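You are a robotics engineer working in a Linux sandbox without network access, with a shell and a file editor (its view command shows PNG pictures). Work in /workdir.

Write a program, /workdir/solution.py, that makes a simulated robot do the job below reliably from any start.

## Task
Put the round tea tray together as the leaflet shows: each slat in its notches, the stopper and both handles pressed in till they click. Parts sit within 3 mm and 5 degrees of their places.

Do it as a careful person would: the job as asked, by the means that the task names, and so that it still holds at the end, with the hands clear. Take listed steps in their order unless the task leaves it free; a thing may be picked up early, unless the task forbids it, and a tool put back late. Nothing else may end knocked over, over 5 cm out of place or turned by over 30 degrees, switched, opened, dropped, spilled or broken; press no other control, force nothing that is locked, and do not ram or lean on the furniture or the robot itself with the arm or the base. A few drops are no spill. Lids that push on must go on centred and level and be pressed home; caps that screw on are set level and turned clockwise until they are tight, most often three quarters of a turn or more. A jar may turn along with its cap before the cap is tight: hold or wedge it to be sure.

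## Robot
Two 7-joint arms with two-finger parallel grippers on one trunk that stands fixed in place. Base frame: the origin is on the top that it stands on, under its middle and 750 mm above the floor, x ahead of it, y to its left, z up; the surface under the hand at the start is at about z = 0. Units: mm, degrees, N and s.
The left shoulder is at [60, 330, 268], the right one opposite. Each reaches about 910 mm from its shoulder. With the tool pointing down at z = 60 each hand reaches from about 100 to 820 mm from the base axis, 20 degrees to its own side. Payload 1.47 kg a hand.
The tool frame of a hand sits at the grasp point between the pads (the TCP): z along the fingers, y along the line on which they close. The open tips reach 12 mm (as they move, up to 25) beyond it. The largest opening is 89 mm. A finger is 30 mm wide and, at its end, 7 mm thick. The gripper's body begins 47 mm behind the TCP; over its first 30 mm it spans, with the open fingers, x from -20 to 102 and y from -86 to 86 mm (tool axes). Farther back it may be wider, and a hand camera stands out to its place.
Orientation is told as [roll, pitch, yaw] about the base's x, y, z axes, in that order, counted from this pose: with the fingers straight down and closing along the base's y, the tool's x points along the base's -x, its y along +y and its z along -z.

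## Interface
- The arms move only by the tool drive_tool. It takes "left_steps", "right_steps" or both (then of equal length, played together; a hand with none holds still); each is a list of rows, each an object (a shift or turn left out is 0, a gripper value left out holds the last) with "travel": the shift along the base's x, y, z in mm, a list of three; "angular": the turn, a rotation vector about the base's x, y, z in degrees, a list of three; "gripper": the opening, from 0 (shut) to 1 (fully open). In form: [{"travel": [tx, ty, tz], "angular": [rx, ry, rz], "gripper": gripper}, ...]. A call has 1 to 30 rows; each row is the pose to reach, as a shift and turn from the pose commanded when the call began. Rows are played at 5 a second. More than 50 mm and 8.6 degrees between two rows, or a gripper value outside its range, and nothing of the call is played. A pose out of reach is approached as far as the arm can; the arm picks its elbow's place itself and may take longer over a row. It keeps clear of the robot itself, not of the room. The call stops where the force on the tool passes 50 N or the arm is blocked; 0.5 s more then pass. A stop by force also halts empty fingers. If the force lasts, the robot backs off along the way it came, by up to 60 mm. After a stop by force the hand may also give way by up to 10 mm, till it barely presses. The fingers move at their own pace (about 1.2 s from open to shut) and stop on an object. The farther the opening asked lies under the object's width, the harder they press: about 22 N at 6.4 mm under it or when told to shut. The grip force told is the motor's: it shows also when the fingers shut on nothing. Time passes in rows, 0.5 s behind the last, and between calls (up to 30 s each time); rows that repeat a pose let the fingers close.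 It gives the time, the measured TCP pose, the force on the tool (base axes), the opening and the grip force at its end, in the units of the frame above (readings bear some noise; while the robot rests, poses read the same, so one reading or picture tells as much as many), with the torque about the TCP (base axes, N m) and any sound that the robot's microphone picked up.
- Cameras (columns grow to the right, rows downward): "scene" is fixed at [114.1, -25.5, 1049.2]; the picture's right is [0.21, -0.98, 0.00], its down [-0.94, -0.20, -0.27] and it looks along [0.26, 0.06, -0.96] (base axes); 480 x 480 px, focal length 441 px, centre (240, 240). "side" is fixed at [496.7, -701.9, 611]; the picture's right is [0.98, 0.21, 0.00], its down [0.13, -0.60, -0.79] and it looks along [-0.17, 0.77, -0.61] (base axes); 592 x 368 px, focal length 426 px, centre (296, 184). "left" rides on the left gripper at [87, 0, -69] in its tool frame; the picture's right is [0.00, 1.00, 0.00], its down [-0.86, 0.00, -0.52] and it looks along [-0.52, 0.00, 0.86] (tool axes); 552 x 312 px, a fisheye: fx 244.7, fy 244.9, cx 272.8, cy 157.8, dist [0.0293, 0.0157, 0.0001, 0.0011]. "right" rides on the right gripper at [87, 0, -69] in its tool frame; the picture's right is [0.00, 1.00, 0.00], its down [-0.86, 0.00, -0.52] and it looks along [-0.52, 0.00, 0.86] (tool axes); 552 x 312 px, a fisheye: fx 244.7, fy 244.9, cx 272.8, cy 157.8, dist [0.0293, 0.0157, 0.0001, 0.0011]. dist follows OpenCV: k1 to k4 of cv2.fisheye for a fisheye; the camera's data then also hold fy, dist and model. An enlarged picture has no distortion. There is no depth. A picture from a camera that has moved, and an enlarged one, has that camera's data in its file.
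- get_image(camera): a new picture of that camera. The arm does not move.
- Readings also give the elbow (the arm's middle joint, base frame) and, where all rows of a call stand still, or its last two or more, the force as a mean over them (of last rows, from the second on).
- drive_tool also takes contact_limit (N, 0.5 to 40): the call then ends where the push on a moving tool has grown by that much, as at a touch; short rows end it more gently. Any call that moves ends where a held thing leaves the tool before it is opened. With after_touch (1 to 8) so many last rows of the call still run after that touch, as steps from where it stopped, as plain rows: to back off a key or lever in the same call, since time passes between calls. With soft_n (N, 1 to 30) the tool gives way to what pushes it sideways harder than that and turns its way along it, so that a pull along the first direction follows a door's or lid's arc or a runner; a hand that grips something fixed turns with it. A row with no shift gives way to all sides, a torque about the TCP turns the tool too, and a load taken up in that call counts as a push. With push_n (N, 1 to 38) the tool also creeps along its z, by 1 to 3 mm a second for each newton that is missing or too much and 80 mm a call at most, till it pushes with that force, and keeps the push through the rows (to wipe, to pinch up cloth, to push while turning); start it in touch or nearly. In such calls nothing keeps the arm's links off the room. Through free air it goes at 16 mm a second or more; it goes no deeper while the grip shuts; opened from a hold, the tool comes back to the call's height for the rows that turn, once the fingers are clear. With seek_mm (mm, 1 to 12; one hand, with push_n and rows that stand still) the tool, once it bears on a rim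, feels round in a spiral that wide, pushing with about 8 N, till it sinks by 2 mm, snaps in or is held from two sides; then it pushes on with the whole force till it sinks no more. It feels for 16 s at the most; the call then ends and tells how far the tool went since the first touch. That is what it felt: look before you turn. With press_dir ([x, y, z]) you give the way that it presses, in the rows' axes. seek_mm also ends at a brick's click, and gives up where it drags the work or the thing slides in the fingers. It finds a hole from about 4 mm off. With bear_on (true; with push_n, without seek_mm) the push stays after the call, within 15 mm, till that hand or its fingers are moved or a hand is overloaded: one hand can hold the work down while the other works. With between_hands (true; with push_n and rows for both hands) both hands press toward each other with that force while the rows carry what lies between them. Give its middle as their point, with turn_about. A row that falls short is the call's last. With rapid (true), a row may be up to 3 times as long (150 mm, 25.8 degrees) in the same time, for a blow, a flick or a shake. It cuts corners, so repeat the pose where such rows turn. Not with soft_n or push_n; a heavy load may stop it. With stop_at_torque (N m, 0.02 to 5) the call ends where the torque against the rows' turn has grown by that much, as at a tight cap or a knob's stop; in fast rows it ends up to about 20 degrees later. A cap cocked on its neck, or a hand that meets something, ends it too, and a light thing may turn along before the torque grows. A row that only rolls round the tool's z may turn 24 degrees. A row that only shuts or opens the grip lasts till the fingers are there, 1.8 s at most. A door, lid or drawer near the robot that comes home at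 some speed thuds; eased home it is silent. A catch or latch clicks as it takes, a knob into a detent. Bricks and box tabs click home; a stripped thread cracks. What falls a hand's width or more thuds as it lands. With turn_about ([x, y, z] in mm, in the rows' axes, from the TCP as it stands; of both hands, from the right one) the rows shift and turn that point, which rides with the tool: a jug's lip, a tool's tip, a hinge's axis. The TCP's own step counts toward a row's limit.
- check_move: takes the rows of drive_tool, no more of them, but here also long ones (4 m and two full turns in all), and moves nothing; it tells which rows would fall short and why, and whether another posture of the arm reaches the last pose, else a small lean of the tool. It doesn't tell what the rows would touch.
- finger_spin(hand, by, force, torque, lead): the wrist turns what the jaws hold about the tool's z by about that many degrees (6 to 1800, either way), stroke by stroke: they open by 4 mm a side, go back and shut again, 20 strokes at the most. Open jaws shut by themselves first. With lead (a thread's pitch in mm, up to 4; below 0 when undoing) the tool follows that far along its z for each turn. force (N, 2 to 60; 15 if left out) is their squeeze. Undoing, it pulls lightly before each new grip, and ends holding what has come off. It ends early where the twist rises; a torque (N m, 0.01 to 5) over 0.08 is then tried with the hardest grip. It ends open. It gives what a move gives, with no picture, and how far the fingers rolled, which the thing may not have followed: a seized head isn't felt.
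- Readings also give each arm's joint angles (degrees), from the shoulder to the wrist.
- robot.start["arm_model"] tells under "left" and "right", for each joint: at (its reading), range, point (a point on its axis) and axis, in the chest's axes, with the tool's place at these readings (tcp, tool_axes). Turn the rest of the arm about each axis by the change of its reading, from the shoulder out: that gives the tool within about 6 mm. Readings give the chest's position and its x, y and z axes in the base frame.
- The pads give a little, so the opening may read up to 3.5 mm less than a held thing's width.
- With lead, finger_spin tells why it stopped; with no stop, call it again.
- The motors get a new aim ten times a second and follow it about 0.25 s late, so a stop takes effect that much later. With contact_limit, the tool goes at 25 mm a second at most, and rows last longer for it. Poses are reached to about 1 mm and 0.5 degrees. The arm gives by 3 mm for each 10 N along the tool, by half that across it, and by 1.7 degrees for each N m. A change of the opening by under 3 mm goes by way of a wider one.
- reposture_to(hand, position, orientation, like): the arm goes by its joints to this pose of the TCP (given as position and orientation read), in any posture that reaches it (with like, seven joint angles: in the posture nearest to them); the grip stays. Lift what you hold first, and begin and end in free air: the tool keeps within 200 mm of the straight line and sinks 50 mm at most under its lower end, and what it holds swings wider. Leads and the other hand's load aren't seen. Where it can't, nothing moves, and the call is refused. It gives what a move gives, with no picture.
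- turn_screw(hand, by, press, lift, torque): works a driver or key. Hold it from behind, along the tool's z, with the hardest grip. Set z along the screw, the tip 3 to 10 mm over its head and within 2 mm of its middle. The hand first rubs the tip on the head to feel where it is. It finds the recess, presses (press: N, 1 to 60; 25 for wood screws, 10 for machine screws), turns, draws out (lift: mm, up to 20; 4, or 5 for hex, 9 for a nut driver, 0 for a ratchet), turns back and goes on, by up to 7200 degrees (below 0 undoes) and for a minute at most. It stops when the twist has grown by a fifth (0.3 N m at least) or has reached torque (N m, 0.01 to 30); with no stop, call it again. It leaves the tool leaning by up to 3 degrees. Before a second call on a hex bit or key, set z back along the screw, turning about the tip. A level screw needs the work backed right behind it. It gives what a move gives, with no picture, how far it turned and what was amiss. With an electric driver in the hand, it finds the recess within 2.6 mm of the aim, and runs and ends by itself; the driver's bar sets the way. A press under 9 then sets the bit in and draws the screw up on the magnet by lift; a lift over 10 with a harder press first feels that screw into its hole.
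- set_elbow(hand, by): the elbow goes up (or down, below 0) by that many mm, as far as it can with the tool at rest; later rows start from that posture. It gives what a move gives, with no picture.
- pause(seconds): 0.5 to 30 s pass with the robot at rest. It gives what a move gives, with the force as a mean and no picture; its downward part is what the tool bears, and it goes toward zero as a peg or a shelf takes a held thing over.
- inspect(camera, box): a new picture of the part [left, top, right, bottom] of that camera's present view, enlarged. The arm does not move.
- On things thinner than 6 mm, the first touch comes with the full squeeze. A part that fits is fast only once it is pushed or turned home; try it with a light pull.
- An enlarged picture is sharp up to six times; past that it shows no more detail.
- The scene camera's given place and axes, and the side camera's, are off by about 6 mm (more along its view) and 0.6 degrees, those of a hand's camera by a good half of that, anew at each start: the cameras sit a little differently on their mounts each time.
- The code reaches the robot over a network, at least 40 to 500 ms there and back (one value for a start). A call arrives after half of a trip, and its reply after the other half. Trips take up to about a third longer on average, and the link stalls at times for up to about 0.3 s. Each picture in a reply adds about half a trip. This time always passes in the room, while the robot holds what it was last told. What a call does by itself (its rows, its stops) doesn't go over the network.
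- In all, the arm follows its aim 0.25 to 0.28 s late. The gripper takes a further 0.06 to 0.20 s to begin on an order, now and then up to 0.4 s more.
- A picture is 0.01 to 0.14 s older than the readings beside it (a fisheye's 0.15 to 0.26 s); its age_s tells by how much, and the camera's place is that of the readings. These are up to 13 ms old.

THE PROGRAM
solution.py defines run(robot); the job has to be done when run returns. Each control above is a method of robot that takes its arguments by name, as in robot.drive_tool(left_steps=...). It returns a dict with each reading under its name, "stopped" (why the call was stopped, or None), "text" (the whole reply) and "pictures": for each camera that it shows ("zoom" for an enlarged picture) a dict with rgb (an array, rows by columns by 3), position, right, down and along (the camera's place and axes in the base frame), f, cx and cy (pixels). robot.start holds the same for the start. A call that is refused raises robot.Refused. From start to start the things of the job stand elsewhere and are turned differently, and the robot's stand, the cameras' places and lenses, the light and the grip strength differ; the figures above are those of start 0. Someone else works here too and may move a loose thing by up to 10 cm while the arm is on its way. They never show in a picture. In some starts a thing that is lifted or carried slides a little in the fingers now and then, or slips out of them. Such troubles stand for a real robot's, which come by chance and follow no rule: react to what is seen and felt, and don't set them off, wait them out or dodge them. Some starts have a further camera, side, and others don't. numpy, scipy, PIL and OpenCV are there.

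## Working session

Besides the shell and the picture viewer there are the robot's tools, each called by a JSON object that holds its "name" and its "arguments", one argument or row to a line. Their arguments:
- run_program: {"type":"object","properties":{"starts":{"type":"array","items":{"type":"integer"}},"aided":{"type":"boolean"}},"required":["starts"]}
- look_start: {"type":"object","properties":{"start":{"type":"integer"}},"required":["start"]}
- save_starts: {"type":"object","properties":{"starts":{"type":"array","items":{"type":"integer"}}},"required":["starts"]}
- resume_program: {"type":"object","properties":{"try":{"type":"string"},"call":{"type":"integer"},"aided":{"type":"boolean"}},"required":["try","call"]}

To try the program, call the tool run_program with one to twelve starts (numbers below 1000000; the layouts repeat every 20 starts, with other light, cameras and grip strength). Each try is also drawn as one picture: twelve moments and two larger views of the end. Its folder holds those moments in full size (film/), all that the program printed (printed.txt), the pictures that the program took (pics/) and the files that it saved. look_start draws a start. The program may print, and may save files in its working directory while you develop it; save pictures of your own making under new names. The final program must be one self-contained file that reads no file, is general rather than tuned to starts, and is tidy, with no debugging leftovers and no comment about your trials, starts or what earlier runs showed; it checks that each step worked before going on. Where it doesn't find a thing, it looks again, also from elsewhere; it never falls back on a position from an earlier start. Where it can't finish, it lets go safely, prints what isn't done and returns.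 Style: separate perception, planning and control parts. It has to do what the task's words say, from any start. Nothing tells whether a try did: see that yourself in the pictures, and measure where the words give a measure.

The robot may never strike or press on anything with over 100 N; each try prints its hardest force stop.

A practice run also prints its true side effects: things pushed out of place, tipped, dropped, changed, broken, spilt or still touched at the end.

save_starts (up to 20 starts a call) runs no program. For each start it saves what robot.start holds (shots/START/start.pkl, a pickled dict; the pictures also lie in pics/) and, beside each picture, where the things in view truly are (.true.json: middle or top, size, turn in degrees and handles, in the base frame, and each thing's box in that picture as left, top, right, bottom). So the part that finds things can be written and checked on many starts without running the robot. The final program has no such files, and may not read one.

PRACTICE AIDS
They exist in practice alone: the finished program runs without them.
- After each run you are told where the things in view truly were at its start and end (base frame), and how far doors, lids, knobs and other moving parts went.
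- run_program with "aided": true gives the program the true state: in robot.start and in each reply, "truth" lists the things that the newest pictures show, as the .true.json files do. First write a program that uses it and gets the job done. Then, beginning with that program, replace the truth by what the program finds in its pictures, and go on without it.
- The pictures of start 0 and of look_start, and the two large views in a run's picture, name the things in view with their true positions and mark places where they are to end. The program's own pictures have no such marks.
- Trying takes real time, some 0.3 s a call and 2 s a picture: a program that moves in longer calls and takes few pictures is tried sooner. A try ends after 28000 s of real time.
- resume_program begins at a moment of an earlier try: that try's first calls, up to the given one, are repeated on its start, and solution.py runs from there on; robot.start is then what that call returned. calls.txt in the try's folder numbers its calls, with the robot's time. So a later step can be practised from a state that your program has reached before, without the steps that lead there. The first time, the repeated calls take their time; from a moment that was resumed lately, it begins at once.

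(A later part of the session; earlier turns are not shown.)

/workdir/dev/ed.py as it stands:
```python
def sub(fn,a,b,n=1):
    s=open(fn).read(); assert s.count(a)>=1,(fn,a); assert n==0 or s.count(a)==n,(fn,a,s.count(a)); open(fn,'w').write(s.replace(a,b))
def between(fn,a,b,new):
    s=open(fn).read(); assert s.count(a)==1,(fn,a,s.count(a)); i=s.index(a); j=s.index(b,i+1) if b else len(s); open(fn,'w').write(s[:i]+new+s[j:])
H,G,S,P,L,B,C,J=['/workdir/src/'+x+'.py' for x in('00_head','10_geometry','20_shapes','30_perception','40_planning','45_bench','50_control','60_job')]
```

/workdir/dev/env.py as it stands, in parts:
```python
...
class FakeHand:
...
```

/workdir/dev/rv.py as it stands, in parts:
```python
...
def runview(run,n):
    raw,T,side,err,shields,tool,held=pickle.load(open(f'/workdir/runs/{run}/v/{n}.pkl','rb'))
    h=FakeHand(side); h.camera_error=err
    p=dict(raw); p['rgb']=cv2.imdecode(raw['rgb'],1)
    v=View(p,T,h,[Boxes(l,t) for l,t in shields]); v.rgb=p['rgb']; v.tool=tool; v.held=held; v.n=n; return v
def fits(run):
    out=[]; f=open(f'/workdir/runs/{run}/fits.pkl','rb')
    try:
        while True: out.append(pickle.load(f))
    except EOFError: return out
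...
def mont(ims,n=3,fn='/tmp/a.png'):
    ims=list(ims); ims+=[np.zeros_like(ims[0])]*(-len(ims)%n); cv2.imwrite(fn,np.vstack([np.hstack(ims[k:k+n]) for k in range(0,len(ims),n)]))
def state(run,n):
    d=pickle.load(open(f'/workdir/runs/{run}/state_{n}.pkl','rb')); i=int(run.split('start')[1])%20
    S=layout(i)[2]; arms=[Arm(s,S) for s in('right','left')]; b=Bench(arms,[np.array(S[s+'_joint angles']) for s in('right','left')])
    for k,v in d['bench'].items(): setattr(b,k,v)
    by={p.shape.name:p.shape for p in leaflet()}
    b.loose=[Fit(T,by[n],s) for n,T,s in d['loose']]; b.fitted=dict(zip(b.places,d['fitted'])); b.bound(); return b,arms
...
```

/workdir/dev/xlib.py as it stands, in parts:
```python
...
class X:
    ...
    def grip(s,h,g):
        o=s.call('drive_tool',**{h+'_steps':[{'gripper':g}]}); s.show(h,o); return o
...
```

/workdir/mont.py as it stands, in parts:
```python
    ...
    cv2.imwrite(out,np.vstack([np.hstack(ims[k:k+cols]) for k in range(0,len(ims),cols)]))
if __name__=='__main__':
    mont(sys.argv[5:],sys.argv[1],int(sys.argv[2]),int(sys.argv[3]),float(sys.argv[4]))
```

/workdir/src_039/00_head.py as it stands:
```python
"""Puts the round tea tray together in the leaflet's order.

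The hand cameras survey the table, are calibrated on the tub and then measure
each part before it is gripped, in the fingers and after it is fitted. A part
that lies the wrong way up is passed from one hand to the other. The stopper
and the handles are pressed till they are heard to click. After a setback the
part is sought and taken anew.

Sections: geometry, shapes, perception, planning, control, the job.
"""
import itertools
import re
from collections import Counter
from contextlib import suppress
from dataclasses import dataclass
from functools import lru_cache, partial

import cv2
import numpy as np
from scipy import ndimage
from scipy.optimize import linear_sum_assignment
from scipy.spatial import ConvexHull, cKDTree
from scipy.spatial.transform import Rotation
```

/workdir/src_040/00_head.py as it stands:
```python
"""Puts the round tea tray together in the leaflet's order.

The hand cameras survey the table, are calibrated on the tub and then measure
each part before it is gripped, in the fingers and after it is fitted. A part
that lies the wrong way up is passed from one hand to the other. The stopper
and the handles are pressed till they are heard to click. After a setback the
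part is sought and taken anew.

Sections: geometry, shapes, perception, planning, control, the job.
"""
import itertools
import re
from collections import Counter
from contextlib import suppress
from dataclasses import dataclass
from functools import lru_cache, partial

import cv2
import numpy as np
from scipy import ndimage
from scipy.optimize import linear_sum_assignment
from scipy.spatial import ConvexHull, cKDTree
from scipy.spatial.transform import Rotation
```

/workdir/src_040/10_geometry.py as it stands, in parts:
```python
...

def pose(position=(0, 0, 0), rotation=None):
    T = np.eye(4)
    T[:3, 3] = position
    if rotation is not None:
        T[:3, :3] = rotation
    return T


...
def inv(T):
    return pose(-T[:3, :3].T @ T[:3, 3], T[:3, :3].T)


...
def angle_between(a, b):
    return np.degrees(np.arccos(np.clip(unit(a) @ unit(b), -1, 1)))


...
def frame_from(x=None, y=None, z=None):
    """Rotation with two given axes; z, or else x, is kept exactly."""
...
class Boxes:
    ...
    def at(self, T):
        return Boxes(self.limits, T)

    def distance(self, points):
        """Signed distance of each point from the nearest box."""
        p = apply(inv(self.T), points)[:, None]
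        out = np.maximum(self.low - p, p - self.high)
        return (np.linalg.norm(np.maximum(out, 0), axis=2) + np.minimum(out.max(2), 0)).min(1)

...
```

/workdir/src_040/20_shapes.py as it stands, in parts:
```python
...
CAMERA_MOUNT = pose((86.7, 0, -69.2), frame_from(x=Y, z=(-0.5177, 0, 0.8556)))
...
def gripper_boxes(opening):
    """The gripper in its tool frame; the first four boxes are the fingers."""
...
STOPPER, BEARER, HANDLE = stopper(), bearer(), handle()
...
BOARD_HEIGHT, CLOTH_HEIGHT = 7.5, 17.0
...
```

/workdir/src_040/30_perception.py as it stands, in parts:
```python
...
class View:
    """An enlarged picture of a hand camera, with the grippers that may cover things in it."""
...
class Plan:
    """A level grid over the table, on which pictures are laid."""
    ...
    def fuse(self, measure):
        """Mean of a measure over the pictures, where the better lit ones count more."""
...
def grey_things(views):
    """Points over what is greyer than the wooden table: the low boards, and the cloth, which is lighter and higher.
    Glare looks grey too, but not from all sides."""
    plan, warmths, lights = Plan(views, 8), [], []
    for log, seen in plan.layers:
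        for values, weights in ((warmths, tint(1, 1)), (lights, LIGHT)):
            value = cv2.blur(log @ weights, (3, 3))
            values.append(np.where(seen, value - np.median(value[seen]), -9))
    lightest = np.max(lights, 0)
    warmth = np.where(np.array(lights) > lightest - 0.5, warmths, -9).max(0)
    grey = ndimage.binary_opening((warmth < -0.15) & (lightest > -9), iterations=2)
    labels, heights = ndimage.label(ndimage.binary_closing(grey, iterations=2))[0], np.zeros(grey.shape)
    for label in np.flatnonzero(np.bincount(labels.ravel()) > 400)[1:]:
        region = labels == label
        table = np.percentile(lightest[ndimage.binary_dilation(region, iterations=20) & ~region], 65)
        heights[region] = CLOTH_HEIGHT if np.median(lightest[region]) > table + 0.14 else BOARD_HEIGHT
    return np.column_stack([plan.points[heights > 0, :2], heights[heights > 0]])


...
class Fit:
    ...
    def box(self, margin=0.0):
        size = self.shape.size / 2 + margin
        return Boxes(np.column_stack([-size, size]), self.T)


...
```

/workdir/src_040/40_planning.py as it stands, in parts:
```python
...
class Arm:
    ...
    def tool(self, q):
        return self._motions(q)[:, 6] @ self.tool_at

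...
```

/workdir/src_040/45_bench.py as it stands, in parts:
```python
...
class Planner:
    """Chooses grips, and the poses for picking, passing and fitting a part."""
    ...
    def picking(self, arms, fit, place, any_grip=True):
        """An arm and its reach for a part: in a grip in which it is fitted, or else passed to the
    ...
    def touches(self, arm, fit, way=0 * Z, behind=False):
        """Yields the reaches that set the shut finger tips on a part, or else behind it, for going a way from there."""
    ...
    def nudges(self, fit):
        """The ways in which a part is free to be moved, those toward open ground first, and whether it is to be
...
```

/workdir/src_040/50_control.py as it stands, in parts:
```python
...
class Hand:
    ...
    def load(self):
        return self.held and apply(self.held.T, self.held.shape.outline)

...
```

```bash
cd /workdir; cat dev/vw.py; for r in 023_start408 026_start508 028_start608 034_start728 037_start788 039_start828 021_start308; do echo $r; grep -a -m1 -A14 "== grasp" runs/$r/log.txt | grep -a "fit in\|drive" | cut -c1-170; done
```

```text
# usage: vw.py out size run:call ...   montage of the program's pictures
import sys,pickle,cv2,numpy as np
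size=int(sys.argv[2]); ims=[]
for a in sys.argv[3:]:
    r,c=a.split(':')
    for k in c.split(','):
        d=pickle.load(open(f'/workdir/runs/{r}/v/{k}.pkl','rb')); im=cv2.imdecode(d[0]['rgb'],1)[...,::-1]
        im=np.clip(255*(im/np.percentile(im,99.5))**0.7,0,255).astype(np.uint8)
        s=size/max(im.shape[:2]); im=cv2.resize(im,None,fx=s,fy=s,interpolation=cv2.INTER_AREA); t=np.zeros((size,size,3),np.uint8); t[:im.shape[0],:im.shape[1]]=im[:size,:size]
        cv2.putText(t,f'{r[-3:]}:{k}',(4,16),0,.5,(0,255,255),1); ims.append(t)
n=max(1,min(1500//size,len(ims)))
ims+= [np.zeros_like(ims[0])]*(-len(ims)%n)
cv2.imwrite(sys.argv[1],np.vstack([np.hstack(ims[k:k+n]) for k in range(0,len(ims),n)]))
023_start408
 fit in grasp [71] stopper [ 389.6 -340.9   11.3] yaw -4.3 pitch 1.5 roll -179.4 s 0.75 l 65 from [ 389.5 -340.6   11.3] yaw -0.4 pitch 2.7 roll 179.9
 fit in grasp [66, 68, 71] stopper [ 389.5 -340.7   10.8] yaw -3.5 pitch 2.4 roll -179.8 s 0.76 l 65 from [ 389.5 -340.6   11.3] yaw -0.4 pitch 2.7 roll 179.9
  #72 t=125 drive r (5, array([  1.6,  -0.2, -33.7]), '') {'contact_limit': 5} -> [387.9, -340.1, 55.5] F [-0.4, -0.6, -0.4] o 17.6 g 0.0  
  #73 t=128 drive r (11, array([  0.7,  -0. , -14. ]), '') {'contact_limit': 3} -> [388.3, -340.7, 41.5] F [-0.3, -1.0, 0.2] o 18.1 g 0.0  
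  #74 t=129 drive r (2, array([], dtype=float64), 0.0)  -> [388.3, -340.8, 41.6] F [0.0, 0.2, -0.1] o 9.4 g 27.6  
  #75 t=133 drive r (10, array([ 0.,  0., 64.]), '') {'contact_limit': 8} -> [387.2, -341.8, 105.9] F [-0.1, -0.4, 0.4] o 9.4 g 28.1  
  #76 t=136 drive l (2, array([], dtype=float64), 0.25842696629213485)  -> [309.7, 330.4, 337.8] F [-0.3, -0.3, 0.2] o 23.3 g 0.0  
026_start508
 fit in grasp [73] stopper [ 389.5 -341.2   11. ] yaw 8.3 pitch 1.3 roll -178.9 s 0.93 l 65 from [ 389.6 -340.7   11.2] yaw 5.6 pitch 1.4 roll -178.9
 fit in grasp [67, 69, 73] stopper [ 389.6 -340.9   11. ] yaw 7.3 pitch 1.4 roll -179.4 s 0.85 l 65 from [ 389.6 -340.7   11.2] yaw 5.6 pitch 1.4 roll -178.9
  #74 t=99 drive r (5, array([  0.8,   0.5, -33.7]), '') {'contact_limit': 5} -> [389.0, -341.4, 56.4] F [-0.2, 0.0, 0.8] o 17.6 g 0.1  
  #75 t=102 drive r (11, array([  0.3,   0.3, -14. ]), '') {'contact_limit': 3} -> [388.7, -342.0, 41.8] F [-0.4, 0.3, -0.7] o 17.6 g 0.1  
  #76 t=103 drive r (2, array([], dtype=float64), 0.0)  -> [388.7, -341.8, 41.9] F [-0.1, -0.1, -0.2] o 9.5 g 28.1  
  #77 t=107 drive r (9, array([ 0.,  0., 64.]), '') {'contact_limit': 8} -> [389.0, -341.8, 105.4] F [-0.5, 0.3, -0.3] o 9.5 g 27.8  
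  #78 t=109 drive l (2, array([], dtype=float64), 0.25842696629213485)  -> [310.2, 329.5, 338.0] F [1.4, -0.4, 0.1] o 23.1 g 0.0  
028_start608
 fit in grasp [72] stopper [ 389.  -340.5   11.2] yaw 3.6 pitch 1.3 roll -179.5 s 0.83 l 64 from [ 388.5 -340.5   11.1] yaw 2.4 pitch 1.3 roll -179.5
 fit in grasp [66, 68, 72] stopper [ 388.6 -340.5   10.8] yaw 6.2 pitch 1.5 roll -179.7 s 0.78 l 65 from [ 388.5 -340.5   11.1] yaw 2.4 pitch 1.3 roll -179.5
  #73 t=88 drive r (5, array([  0.8,   0.3, -33.5]), '') {'contact_limit': 5} -> [387.5, -340.8, 56.6] F [0.5, -0.2, -0.3] o 17.5 g 0.1  
  #74 t=91 drive r (11, array([  0.3,   0.1, -14. ]), '') {'contact_limit': 3} -> [387.6, -340.9, 41.6] F [-1.0, 0.8, -0.3] o 17.5 g 0.1  
  #75 t=92 drive r (2, array([], dtype=float64), 0.0)  -> [387.7, -340.9, 41.6] F [-0.2, 0.5, -0.8] o 9.3 g 27.8  
  #76 t=96 drive r (9, array([ 0.,  0., 64.]), '') {'contact_limit': 8} -> [387.6, -341.3, 106.2] F [0.7, -0.5, 0.0] o 9.3 g 27.7  
  #77 t=98 drive l (2, array([], dtype=float64), 0.25842696629213485)  -> [310.1, 330.2, 338.0] F [0.5, 1.1, -0.6] o 22.9 g 0.0  
034_start728
 fit in grasp [71] stopper [ 389.4 -340.    11.4] yaw -0.6 pitch 1.1 roll -179.9 s 0.97 l 65 from [ 389.8 -340.2   11.5] yaw 0.8 pitch 1.1 roll -179.8
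 fit in grasp [65, 67, 71] stopper [ 389.7 -340.1   11.4] yaw 1.7 pitch 1.1 roll 179.9 s 0.88 l 65 from [ 389.8 -340.2   11.5] yaw 0.8 pitch 1.1 roll -179.8
  #72 t=91 drive r (5, array([  0.5,   0.2, -33.1]), '') {'contact_limit': 5} -> [388.6, -341.1, 56.5] F [0.5, -1.4, -0.3] o 17.5 g 0.0  
  #73 t=94 drive r (11, array([  0.3,   0. , -14. ]), '') {'contact_limit': 3} -> [389.6, -340.0, 42.3] F [0.6, 0.0, 0.3] o 17.5 g 0.1  
  #74 t=95 drive r (2, array([], dtype=float64), 0.0)  -> [389.6, -340.0, 42.3] F [-0.1, -0.8, 0.8] o 9.1 g 27.5  
  #75 t=97 drive r (8, array([0., 0., 9.]), '') {'contact_limit': 8} -> [388.6, -339.5, 51.3] F [0.2, 0.2, 0.2] o 9.1 g 28.2  
  #76 t=100 drive r (8, array([ 0. ,  0. , 55.6]), '') {'contact_limit': 8} -> [388.3, -339.6, 106.5] F [-0.3, -0.9, 0.6] o 9.1 g 27.8  
  #77 t=103 drive l (2, array([], dtype=float64), 0.25842696629213485)  -> [309.4, 329.7, 338.8] F [-0.3, 0.8, 0.7] o 22.8 g 0.1  
037_start788
 fit in grasp [72] stopper [ 389.1 -340.7   11.4] yaw -4.8 pitch 1.1 roll -179.6 s 0.84 l 65 from [ 389.2 -340.8   11.5] yaw 1.8 pitch 1.1 roll -179.6
 fit in grasp [66, 68, 72] stopper [ 389.1 -340.7   11.4] yaw 1.9 pitch 0.8 roll -179.8 s 0.78 l 65 from [ 389.2 -340.8   11.5] yaw 1.8 pitch 1.1 roll -179.6
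  #73 t=112 drive r (5, array([  0.6,   0.3, -33.2]), '') {'contact_limit': 5} -> [388.6, -341.9, 55.7] F [-0.1, 1.2, 0.4] o 18.2 g 0.1  
  #74 t=116 drive r (11, array([  0.3,   0.1, -14. ]), '') {'contact_limit': 3} -> [388.3, -339.9, 41.3] F [0.7, -0.1, 0.1] o 18.2 g 0.0  
  #75 t=118 drive r (2, array([], dtype=float64), 0.0)  -> [388.5, -340.0, 41.6] F [1.1, 0.5, -0.7] o 9.0 g 27.2  
  #76 t=120 drive r (8, array([0., 0., 9.]), '') {'contact_limit': 8} -> [388.6, -340.2, 50.5] F [0.0, 0.2, 0.3] o 9.0 g 26.9  
  #77 t=124 drive r (8, array([ 0. ,  0. , 55.6]), '') {'contact_limit': 8} -> [387.0, -340.1, 106.2] F [1.0, -0.3, -0.9] o 9.0 g 26.4  
  #78 t=126 drive l (2, array([], dtype=float64), 0.25842696629213485)  -> [310.1, 330.0, 338.0] F [-0.1, 0.4, 0.1] o 23.0 g 0.0  
039_start828
 fit in grasp [72] stopper [ 389.3 -341.1   11.2] yaw 6.1 pitch 2.0 roll -179.8 s 0.80 l 65 from [ 389.4 -341.1   11.2] yaw 1.1 pitch 2.1 roll -179.8
 fit in grasp [66, 68, 72] stopper [ 389.4 -341.1   10.9] yaw 0.8 pitch 1.8 roll -179.9 s 0.76 l 65 from [ 389.4 -341.1   11.2] yaw 1.1 pitch 2.1 roll -179.8
  #73 t=102 drive r (5, array([  1.2,   0.2, -33.6]), '') {'contact_limit': 5} -> [387.4, -340.7, 55.1] F [1.5, -0.9, 0.5] o 17.5 g 0.1  
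  #74 t=105 drive r (11, array([  0.5,   0.1, -14. ]), '') {'contact_limit': 3} -> [388.7, -341.3, 41.9] F [0.4, -0.9, 0.7] o 17.5 g 0.0  
  #75 t=107 drive r (2, array([], dtype=float64), 0.0)  -> [388.7, -341.3, 41.9] F [0.6, -0.2, -0.2] o 9.4 g 28.3  
  #76 t=109 drive r (8, array([0., 0., 9.]), '') {'contact_limit': 8} -> [387.9, -341.0, 51.3] F [0.1, 0.7, 0.7] o 9.4 g 27.9  
  #77 t=112 drive r (8, array([ 0.,  0., 56.]), '') {'contact_limit': 8} -> [387.3, -341.1, 106.9] F [0.8, 0.8, 0.2] o 9.4 g 27.6  
  #78 t=115 drive l (2, array([], dtype=float64), 0.25842696629213485)  -> [310.1, 329.7, 338.2] F [-0.1, -0.9, 0.1] o 22.9 g 0.0  
021_start308
 fit in grasp [71] stopper [ 389.3 -340.5   11.2] yaw -0.3 pitch 1.3 roll -179.7 s 0.83 l 65 from [ 389.3 -340.6   11.2] yaw 0.5 pitch 1.7 roll -179.9
 fit in grasp [66, 68, 71] stopper [ 389.3 -340.6   11.1] yaw -1.3 pitch 1.5 roll -179.9 s 0.80 l 65 from [ 389.3 -340.6   11.2] yaw 0.5 pitch 1.7 roll -179.9
  #72 t=142 drive r (5, array([  1.1,   0.1, -38.1]), '') {'contact_limit': 5} -> [387.4, -341.1, 51.1] F [-0.2, 0.2, -0.6] o 27.7 g 0.2  
  #73 t=145 drive r (11, array([  0.4,   0. , -14. ]), '') {'contact_limit': 3} -> [388.6, -340.1, 37.3] F [0.0, -0.1, -0.5] o 28.2 g 0.0  
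  #74 t=147 drive r (2, array([], dtype=float64), 0.0)  -> [390.4, -341.7, 40.7] F [-1.1, -4.6, 6.7] o 15.1 g 20.9  
  #75 t=151 drive r (9, array([ 0.,  0., 64.]), '') {'contact_limit': 8} -> [389.3, -341.5, 100.6] F [1.0, -2.5, 0.5] o 15.1 g 20.9  
  #76 t=153 drive l (2, array([], dtype=float64), 0.25842696629213485)  -> [310.2, 329.2, 337.6] F [0.0, 0.8, 0.4] o 22.9 g 0.1  
```

```bash
cd /workdir; python dev/vw.py /tmp/a.png 300 023_start408:66,71 026_start508:67,73 028_start608:66,72 034_start728:65,71 037_start788:66,72 039_start828:66,72 021_start308:66,68,71; grep -n "STOPPER\b" src/20_shapes.py; grep -n "def stopper" -B2 -A28 src/20_shapes.py; sed -n 155,182p src/30_perception.py; sed -n 328,424p src/30_perception.py
```

```text
190:STOPPER, BEARER, HANDLE = stopper(), bearer(), handle()
211:    places = [Place(STOPPER, pose((0, 0, TUB_FLOOR + 5)), 6, clicks=True)]
173-
174-
175:def stopper():
176-    plug, flange = turned((3.8, -11), (4.6, -10.2), (4.6, -4)), turned((9.5, -5), (9.5, -2))
177-    knob = turned((7, -3), (7, 9.5), (5.8, 11))
178-    turns = [spin(angle * Z) for angle in range(0, 360, 30)]
179-    holds = grips((0, 0, -0.5), -Z, Y, 14, fits=True, leans=(0, 15, 22, 30, 37, 44))
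180-    holds += grips((0, 0, 3.5), -Z, Y, 14, 1, fits=True, leans=(0, 20))
181-    holds += grips((0, 0, -1), Z, Y, 19, leans=(0, 20)) + grips((9, 0, -1), Z, Y, 19, 1.5, leans=(0,))
182-    holds += grips((0, 0, -6), Z, Y, 9, 1, leans=(0,))
183-    for grip, swing in itertools.product(grips((-5, 0, -15), -X, Y, 19, leans=(0,)), (0, 9, 16)):
184-        holds.append(Grip(swung(grip.T, -3.5 * Z, swing * Y), 19, swing / 20, False))
185-    holds += grips((-5.5, 0, -3.5), -X, Y, 19, 1, leans=(25, -25, 35, -35, 45, -45))
186-    holds = [Grip(S @ grip.T, grip.width, grip.cost, grip.fits) for grip in holds for S in turns]
187-    return Shape("stopper", RED, [plug, flange, knob], turns, holds)
188-
189-
190-STOPPER, BEARER, HANDLE = stopper(), bearer(), handle()
191-SLATS = [slat("longest dark slat", DARK, 168), slat("long pale slat", PALE, 161),
192-         slat("short dark slat", DARK, 138), slat("short pale slat", PALE, 84)]
193-
194-# The tub's frame: x along the bearers, y from ear to ear, z up from the table.
195-TUB_RADIUS, TUB_HEIGHT, TUB_FLOOR = 95.0, 42.0, 10.0
196-BEARER_Y, HOLE_X, HOLE_Y = 26.3, 21.0, 106.1
197-BOARD_HEIGHT, CLOTH_HEIGHT = 7.5, 17.0
198-
199-
200-@dataclass(eq=False)
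201-class Place:
202-    """Where a part belongs in the tub's frame; it enters its seat depth mm above that."""
203-    shape: Shape


@dataclass(eq=False)
class Fit:
    T: np.ndarray
    shape: Shape = None
    support: float = 0.0        # share of the model's edges that the pictures bear out
    length: float = 0.0         # mm of edge seen in a picture, on average
    mount: np.ndarray = None
    measured: bool = False      # from close by

    @property
    def cloud(self):
        return apply(self.T, self.shape.skin)

    def on_table(self):
        """The pose, raised if it reaches below the table."""
        return shifted(self.T, max(-self.cloud[:, 2].min(), 0) * Z)

    def box(self, margin=0.0):
        size = self.shape.size / 2 + margin
        return Boxes(np.column_stack([-size, size]), self.T)


OUTLINE_MOVES = np.float32(list(itertools.product(*[np.linspace(-0.85, 0.85, 13)] * 2,
                                                  *[np.linspace(-0.4, 0.4, 5)] * 2)))




def silhouette(T, view, camera, shape, covers=()):
    """Points along the outline of a part, as a camera sees it."""
    corners = apply(T, shape.corners)
    flat, scale = view.project(corners, camera)
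    flat = np.clip(flat, -3000, 3000).astype(np.float32)
    firsts = np.cumsum([0] + [len(piece) for piece in shape.pieces])
    hulls = [a + cv2.convexHull(flat[a:b], returnPoints=False)[:, 0] for a, b in zip(firsts, firsts[1:])]
    a, b = np.concatenate(hulls), np.concatenate([np.roll(hull, -1) for hull in hulls])
    lengths = np.linalg.norm(flat[b] - flat[a], axis=1) * (scale[a] + scale[b]) / 2
    ends = np.cumsum(lengths)
    spacing = max(2 * scale.mean(), shape.size.max() / 120, 0.6)
    along = np.arange(spacing / 2, ends[-1], spacing)
    edge = np.searchsorted(ends, along)
    a, b = a[edge], b[edge]
    points = corners[b] + ((ends[edge] - along) / lengths[edge])[:, None] * (corners[a] - corners[b])
    pixels = view.project(points, camera)[0]
    normals = unit(flat[b] - flat[a])[:, ::-1] * (1, -1)
    shown = view.shows(points, pixels)
    if len(hulls) > 1:
        body = np.zeros(view.size[::-1], np.uint8)
        for hull in hulls:
            cv2.fillConvexPoly(body, np.rint(flat[hull] * 8).astype(np.int32), 255, shift=3)
        shown &= view.sample((pixels + 2.2 * normals)[None], body)[0] < 100
    for cover in covers:
        shown[shown] = ~cover.hides(points[shown], camera[:3, 3], 0.3)
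    at_end = np.abs((points[shown] - T[:3, 3]) @ T[:3, 0]) > max(shape.size[0] / 2 - 9, 30)
    return points[shown], pixels[shown], normals[shown], spacing * (1 + 4 * at_end)


def fit_part(shape, T, views, reaches, rise=20.0, freedom=None, axes=None, covers=()):
    """Fits a part's outline. Unless a freedom is given, it may slide over the table, move up or down
    by about rise, and turn as far as its form lets that be seen."""
    if freedom is None:
        freedom = (20, 20, rise, *{"slat": (1.5, 10, 15), "bearer": (8, 8, 10)}.get(shape.kind, (20, 20, 20)))
        axes = rot(heading(T[:, 0]) * Z)
    fit = fit_edges(partial(silhouette, shape=shape, covers=covers), T, views, shape.tint, reaches, freedom, axes)
    fit.shape = shape
    return fit


def colour_agrees(fit, views, slack=0.0):
    """Whether a fitted part has the colour of its kind: red, dark wood, or yellowish."""
    points, shades = apply(fit.T, fit.shape.outline), []
    for view in views:
        pixels = view.project(points)[0]
        pixels = pixels[view.shows(points, pixels)]
        if len(pixels) > 5:
            colour = np.median(view.sample(pixels[None])[0], 0) - np.median(view.log[::8, ::8], (0, 1)) / 2
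            shades += [colour @ tint(1, -0.6)] * len(pixels)
    low, high = fit.shape.shade
    return bool(shades) and low - slack < np.median(shades) < high + slack


def best_views(views, point, count):
    """The pictures that show a point best, from different sides."""
    chosen = []
    around = point + np.vstack([ring(50, 0, 6), ring(12, 0, 6)])
    shown = {view: view.shows(around, view.project(around)[0]).mean() for view in views}
    for view in sorted(views, key=lambda view: np.linalg.norm(view.T[:3, 3] - point) / (shown[view] + 1e-3)):
        if shown[view] > 0.4 and all(np.linalg.norm(view.T[:3, 3] - other.T[:3, 3]) > 45 for other in chosen):
            chosen.append(view)
    return chosen[:count]


def best_fit(shape, guesses, views, reaches, keep=3, solids=(), **options):
    """The best fit from several guesses, of which the poor ones are dropped early. It must not reach into solids."""
    def attempt(T, rounds):
        fit = fit_part(shape, T, views, rounds, **options)
        fit.support *= all(np.mean(solid.distance(apply(fit.T, shape.outline)) < -1.5) < 0.1 for solid in solids)
        return fit

    early = sorted((attempt(T, reaches[:2]) for T in guesses), key=lambda fit: -fit.support)
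    return max((attempt(fit.T, reaches[2:]) for fit in early[:keep]), key=lambda fit: fit.support)


def measure_part(rough, views, covers, shapes, solids=()):
    """A loose part's pose from close pictures, or None. Each way in which it may lie is tried, and for a long part
    each long one among the shapes, laid from either end and slid lengthwise. The first shape has the doubt."""
    fits = []
    for shape in filter(rough.shape.resembles, dict.fromkeys(shapes)):
        excess = (shape.size[0] - rough.shape.size[0]) / 2
        guesses = [rough.T] * (shape is rough.shape)
        for x in 4 * np.unique(np.rint(np.array([excess, -excess, 0, 16, -16]) * shape.long / 4)):
            guesses += shape.lying_at(apply(rough.T, x * X), heading(rough.T[:, 0]))
        keep = 5 if shape is rough.shape else 2
        fit = best_fit(shape, guesses, views, (9, 5, 3, 2, 2, 2), keep, solids, rise=8, covers=covers)
        if fit.support > 0.45 and colour_agrees(fit, views, 0.07 * (fit.support > 0.65)):
            fits.append(fit)
    fit = max(fits, key=lambda fit: fit.support + 0.05 * (fit.shape is rough.shape is shapes[0]), default=None)
    if fit:
        fit.measured, fit.T = True, fit.on_table()
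        if fit.shape is STOPPER:
            fit.T = pose(fit.T[:3, 3], frame_from(x=Z + 0.2 * X, z=fit.T[:3, 2]))
    return fit
```

View /tmp/a.png

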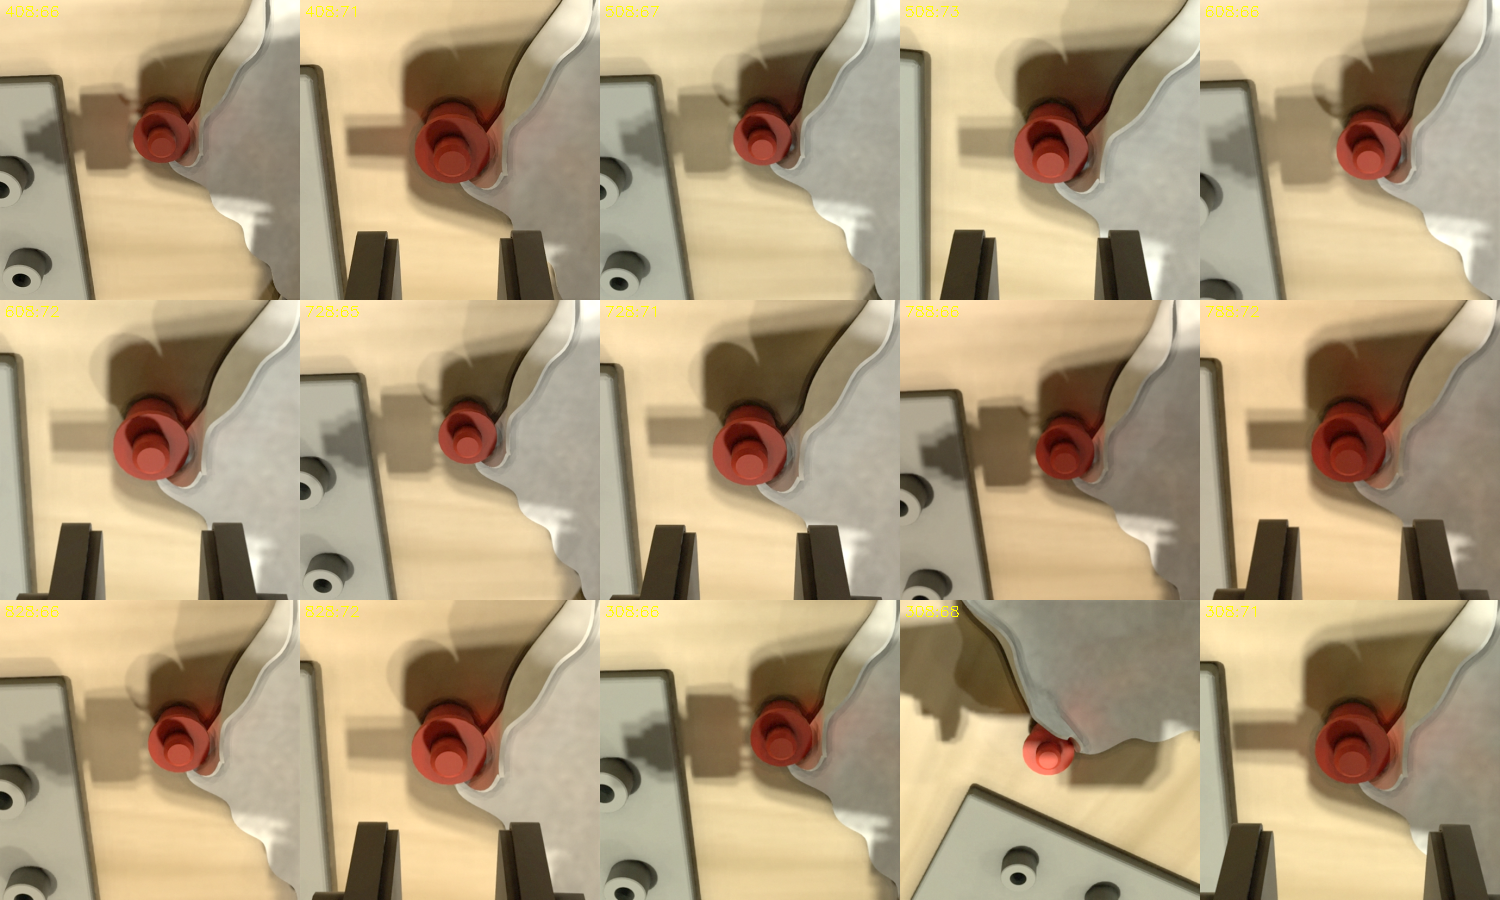

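```bash
cd /workdir/dev; cat ../runs/040_start848/pics/007_zoom.json; echo; cat > t11.py <<'E'
from rv import *
import json,glob
def picview(run,n):
    d=json.load(open(f'/workdir/runs/{run}/pics/{n:03d}_zoom.json')); d['rgb']=cv2.imread(f'/workdir/runs/{run}/pics/{n:03d}_zoom.png')[...,::-1].copy()
    T=pose(d['position'],frame_from(x=d['right'],z=d['along'])); tool=T@inv(CAMERA_MOUNT)
    v=View(d,T,FakeHand('right'),[gripper_boxes(89).at(tool)]); v.rgb=d['rgb']; v.n=n; v.tool=tool; return v
def overview(run):
    ns=sorted(int(f.split('/')[-1][:3]) for f in glob.glob(f'/workdir/runs/{run}/pics/*_zoom.png'))
    return [picview(run,n) for n in ns[:18:3]]
def gmap(g,label):
    im=np.zeros((350,600,3),np.uint8)
    for x,y,h in g: im[int(np.clip((720-x)/2,0,349)),int(np.clip((550-y)/2,0,599))]=(255,255,255) if h>10 else (120,120,0)
    cv2.putText(im,label,(4,340),0,.6,(0,255,255),1); cv2.circle(im,(int((550+341)/2),int((720-389)/2)),5,(0,0,255),-1); return im
if __name__=='__main__':
    ims=[]
    for r in ('040_start848','039_start828'):
        ov=overview(r); ims.append(gmap(grey_things(ov),r))
        plan=Plan(ov,8); rgb=np.dstack([plan.fuse(lambda log,_:log[...,k]) for k in (2,1,0)]); rgb=np.exp(rgb)[::-1,::-1]
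        ims.append(cv2.resize(np.clip(255*rgb/np.percentile(rgb,99),0,255).astype(np.uint8),(600,350)))
    mont(ims,2)
    for n in (87,98): print(picview('040_start848',n).tool.round(2))
E
python t11.py
```

```text
{"position": [429.6, -129.8, 449.8], "right": [-0.0015, -1.0, 0.0019], "down": [-0.9978, 0.0016, 0.0672], "along": [-0.0672, -0.0019, -0.9978], "f": 325.0, "cx": 268.3, "cy": 280.1, "age_s": 0.209}
[[   0.45   -0.89   -0.06  397.48]
 [  -0.84   -0.45    0.29 -372.78]
 [  -0.29   -0.08   -0.96   92.82]
 [   0.      0.      0.      1.  ]]
[[   0.82   -0.57    0.05  390.16]
 [  -0.54   -0.75    0.38 -379.51]
 [  -0.18   -0.34   -0.92   95.06]
 [   0.      0.      0.      1.  ]]
```

View /tmp/a.png

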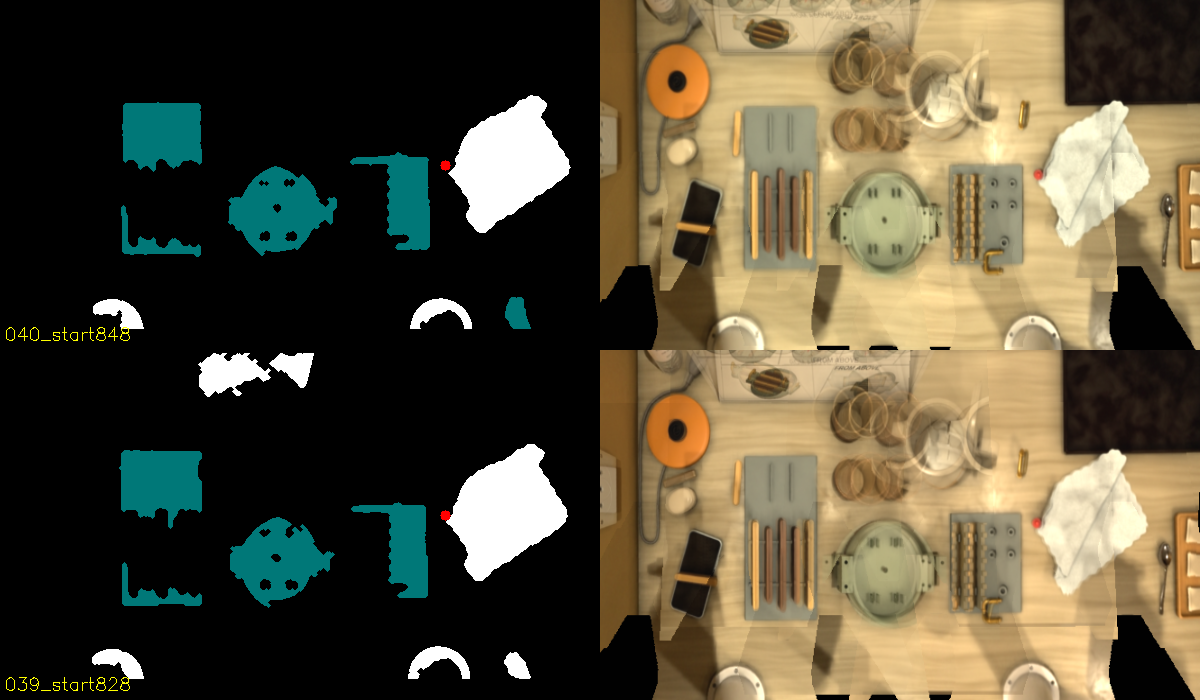

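```bash
cd /workdir/dev; python - <<'E'
from ed import *
sub(P,"""        heights[region] = CLOTH_HEIGHT if np.median(lightest[region]) > table + 0.14 else BOARD_HEIGHT
""","""        cloth = np.median(lightest[region]) > table + 0.14
        if cloth and region.sum() > 3000:
            region = plan.cell * ndimage.distance_transform_edt(~region) < CLOTH_BERTH
        heights = np.maximum(heights, region * (CLOTH_HEIGHT if cloth else BOARD_HEIGHT))
""")
sub(P,"""    Glare looks grey too, but not from all sides.\"\"\"""","""    The cloth gets a berth, lest a raised edge be pinched. Glare looks grey too, but not from all sides.\"\"\"""")
sub(S,"BOARD_HEIGHT, CLOTH_HEIGHT = 7.5, 17.0","BOARD_HEIGHT, CLOTH_HEIGHT, CLOTH_BERTH = 7.5, 17.0, 15.0")
E
cat > t12.py <<'E'
from rv import *
import glob,sys,env
def states(run): return sorted(int(re.search(r'state_(\d+)',f)[1]) for f in glob.glob(f'/workdir/runs/{run}/state_*'))
runs=[f.split('/')[-1] for f in sorted(glob.glob('/workdir/runs/03[45789]_*'))][int(sys.argv[1])::2]
for r in runs:
    b,arms=state(r,states(r)[0]); log=open(f'/workdir/runs/{r}/log.txt',errors='ignore').read()
    ov=[runview(r,int(k)) for k in re.search(r'spot_parts \[([\d, ]+)\]',log).group(1).split(',')]
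    G={}
    for berth in (0.1,15): env.CLOTH_BERTH=berth; G[berth]=grey_things(ov)
    new=G[15][G[15][:,2]>10]; old=G[0.1][G[0.1][:,2]>10]; added=new[cKDTree(old).query(new)[0]>1] if len(old) else new
    rel=added[:,:2]-b.tub[:2,3]; stray=rel[np.linalg.norm(rel-(93,-461),axis=1)>175]
    print(r,'added',len(added),'stray',len(stray),stray.mean(0).round() if len(stray) else '',end=' | ')
    for f in b.loose:
        d=f.box().distance(added*(1,1,0.5)).min() if len(added) else 99
        if d<30:
            place=next(p for p in b.places if p.shape is f.shape); A=sorted(arms,key=lambda a:np.linalg.norm(a.shoulder-f.T[:3,3])); res=[]
            if f.shape is STOPPER:
                f.T=next(x[3] for x in fits(r) if x[0]=='measure_part' and x[2]=='stopper')
            for berth in G:
                b.greys=G[berth]; Pl=Planner(b,f); arm,reach=Pl.picking(A,f,place)
                res.append((reach.grip.width,round(angle_between(reach.T[:3,2],-Z))) if reach else 'nudge' if any(any(Pl.touches(a,f,w,bh)) for w,bh in Pl.nudges(f) for a in A) else 'DEAD')
            print(f.shape.name,round(d),res,end='; ')
    print(flush=True)
E
(timeout 300 python t12.py 0 > /tmp/t0.txt 2>&1 &); timeout 300 python t12.py 1 > /tmp/t1.txt 2>&1; sleep 5; cat /tmp/t0.txt /tmp/t1.txt | sort
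```

```text
034_start721 added 3133 stray 0  | bearer 23 [(8, 1), (8, 1)]; 
034_start723 added 7925 stray 4840 [400.  66.] | 
034_start725 added 3065 stray 0  | stopper -5 [(9, 2), (9, 2)]; handle 25 [(50, 22), (50, 22)]; handle 9 [(8, 26), (8, 26)]; 
034_start727 added 3085 stray 0  | handle 24 [(8, 1), (8, 1)]; 
034_start728 added 3124 stray 0  | stopper -4 [(9, 1), (9, 1)]; 
034_start729 added 5593 stray 2479 [366.  71.] | bearer 24 [(8, 30), (8, 30)]; bearer 29 [(8, 1), (8, 1)]; handle 15 [(8, 2), (8, 2)]; 
034_start731 added 5288 stray 2205 [367.  43.] | stopper 1 [(19, 15), (19, 15)]; handle 2 [(8, 17), (8, 17)]; 
034_start732 added 3102 stray 0  | handle 28 ['nudge', 'nudge']; 
034_start733 added 7182 stray 4057 [392.  95.] | handle -3 [(8, 11), (8, 11)]; 
034_start734 added 3139 stray 0  | stopper 23 [(14, 5), (14, 5)]; handle 20 [(8, 1), (8, 1)]; 
034_start735 added 3101 stray 0  | 
034_start737 added 3156 stray 0  | stopper 26 [(14, 13), (14, 13)]; handle 9 [(50, 11), (53, 20)]; 
035_start740 added 3174 stray 0  | 
035_start742 added 3144 stray 0  | handle 11 [(50, 23), (50, 23)]; 
035_start743 added 5981 stray 2859 [412.  -3.] | 
035_start744 added 3110 stray 2 [ -69. -394.] | handle 16 [(8, 29), (8, 29)]; 
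035_start745 added 3158 stray 0  | stopper -4 [(9, 2), (9, 2)]; handle 26 [(8, 35), (8, 35)]; handle 7 [(8, 27), (8, 27)]; 
035_start746 added 3326 stray 0  | bearer 20 [(8, 13), (8, 13)]; handle 27 [(8, 2), (8, 2)]; 
035_start750 added 3318 stray 92 [ 250. -548.] | 
035_start752 added 6715 stray 3616 [399.  35.] | handle 29 ['nudge', 'nudge']; 
035_start756 added 3083 stray 0  | stopper 12 [(14, 1), (14, 1)]; handle 10 [(8, 8), (8, 8)]; 
035_start758 added 3078 stray 0  | 
035_start759 added 3087 stray 0  | handle -5 [(53, 17), 'nudge']; 
035_start763 added 3170 stray 0  | 
037_start781 added 3131 stray 0  | bearer 20 [(8, 0), (8, 0)]; 
037_start783 added 6005 stray 2886 [-13.  -9.] | 
037_start785 added 5990 stray 2840 [-4. -7.] | stopper -4 [(9, 3), (9, 3)]; handle 27 [(50, 15), (50, 15)]; handle 10 [(8, 31), (8, 31)]; 
037_start787 added 3189 stray 0  | handle 19 [(8, 0), (8, 0)]; 
037_start788 added 3103 stray 0  | stopper -9 [(9, 1), (9, 1)]; 
037_start789 added 3096 stray 0  | handle 22 [(8, 3), (8, 3)]; 
037_start791 added 3100 stray 0  | stopper 2 [(19, 18), (19, 30)]; handle 0 [(8, 15), (8, 15)]; 
037_start793 added 3103 stray 0  | handle -4 [(8, 9), (8, 9)]; 
037_start794 added 3194 stray 0  | stopper 20 [(14, 5), (14, 5)]; handle 16 [(8, 1), (8, 1)]; 
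037_start795 added 3213 stray 3 [ 244. -551.] | 
037_start797 added 3125 stray 0  | stopper 28 [(14, 13), (14, 13)]; handle 9 [(50, 22), (53, 22)]; 
038_start803 added 3073 stray 0  | 
038_start807 added 3202 stray 0  | handle 13 [(8, 2), (8, 2)]; 
038_start811 added 3151 stray 0  | stopper 1 [(19, 11), (19, 11)]; handle -1 [(8, 15), (8, 15)]; 
038_start813 added 3095 stray 0  | bearer 30 [(8, 33), (8, 33)]; handle -4 [(8, 12), (8, 12)]; 
038_start816 added 3083 stray 0  | stopper 11 [(14, 1), (14, 1)]; handle 13 [(11, 3), (11, 3)]; 
038_start819 added 3166 stray 0  | handle -5 [(53, 17), 'nudge']; 
039_start821 added 3167 stray 0  | bearer 26 [(8, 0), (8, 0)]; 
039_start824 added 3185 stray 0  | handle 26 [(8, 15), (8, 15)]; 
039_start827 added 3299 stray 0  | handle 15 [(8, 2), (8, 2)]; 
039_start829 added 3143 stray 0  | 
039_start832 added 3074 stray 0  | handle 28 ['nudge', 'nudge']; 
039_start838 added 3075 stray 0  | 
```

```bash
cd /workdir; cp src_040/30_perception.py src_040/20_shapes.py src/; grep -n "class Terrain" -A52 src/*.py | cut -d- -f3- | cut -c1-130; grep -n "def hand_room" -A6 src/40_planning.py; grep -n "class Setback" -A32 src/00_head.py
```

```text
src/40_planning.py:39:class Terrain:
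    """Height map of what the arms keep off, within a fence on either side."""

    CORNER = np.array([-250, -800])

    def __init__(self, fence, heights=None):
        self.fence = fence
        self.heights = np.zeros((1150, 1600), np.float32) if heights is None else heights

    def _cells(self, points):
        cells = np.rint(points[..., :2] - self.CORNER).astype(int)
        return np.clip(cells, 0, np.array(self.heights.shape) - 1)

    def plus(self, clouds, margin):
        """This terrain with point clouds added, each grown sideways by margin."""
        heights = self.heights.copy()
        disc = cv2.getStructuringElement(cv2.MORPH_ELLIPSE, (2 * margin + 1,) * 2)
        for points in filter(len, clouds):
            cells = self._cells(points)
            low, high = np.maximum(cells.min(0) - margin, 0), cells.max(0) + margin + 1
            window = heights[low[0]:high[0], low[1]:high[1]]
            patch = np.zeros_like(window)
            np.maximum.at(patch, tuple((cells - low).T), points[:, 2])
            np.maximum(window, cv2.dilate(patch, disc), out=window)
        return Terrain(self.fence, heights)

    def at_least(self, height, beyond=-250):
        """This terrain, raised to a height everywhere or from some x on."""
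        heights = self.heights.copy()
        rows = heights[int(beyond - self.CORNER[0]):]
        np.maximum(rows, height, out=rows)
        return Terrain(self.fence, heights)

    def filled(self, width):
        """This terrain without its hollows that are narrower than width."""
        return Terrain(self.fence, cv2.morphologyEx(self.heights, cv2.MORPH_CLOSE, np.ones((width, width), np.uint8)))

    def clearance(self, points):
        cells = self._cells(points)
        above = points[..., 2] - self.heights[cells[..., 0], cells[..., 1]]
        return np.minimum(above, np.minimum(points[..., 1] - self.fence[0], self.fence[1] - points[..., 1]))


def column(centre, radius, height):
    """Points over the top of an upright cylinder."""
    return np.vstack([ring(r, height, int(3 * r) + 1, centre) for r in np.arange(radius, 0, -2.0)])


POST, POST_RADIUS = np.array([30, 0]), 60       # the robot's trunk
CEILING = 500.0         # with the tool above this, the robot may take another posture than the one asked for
JOINT_LEVERS = np.array([1, 1, 0.8, 0.8, 0.5, 0.5, 0.2])


254:    def hand_room(self, T):
255-        return self.terrain.clearance(apply(T, self.skin)).min()
256-
257-    def posture(self, T, margin, near=None, then=()):
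258-        """A clear posture at T from which the tool can go straight on through further poses, or None."""
259-        if self.hand_room(T) < margin:
260-            return None
```

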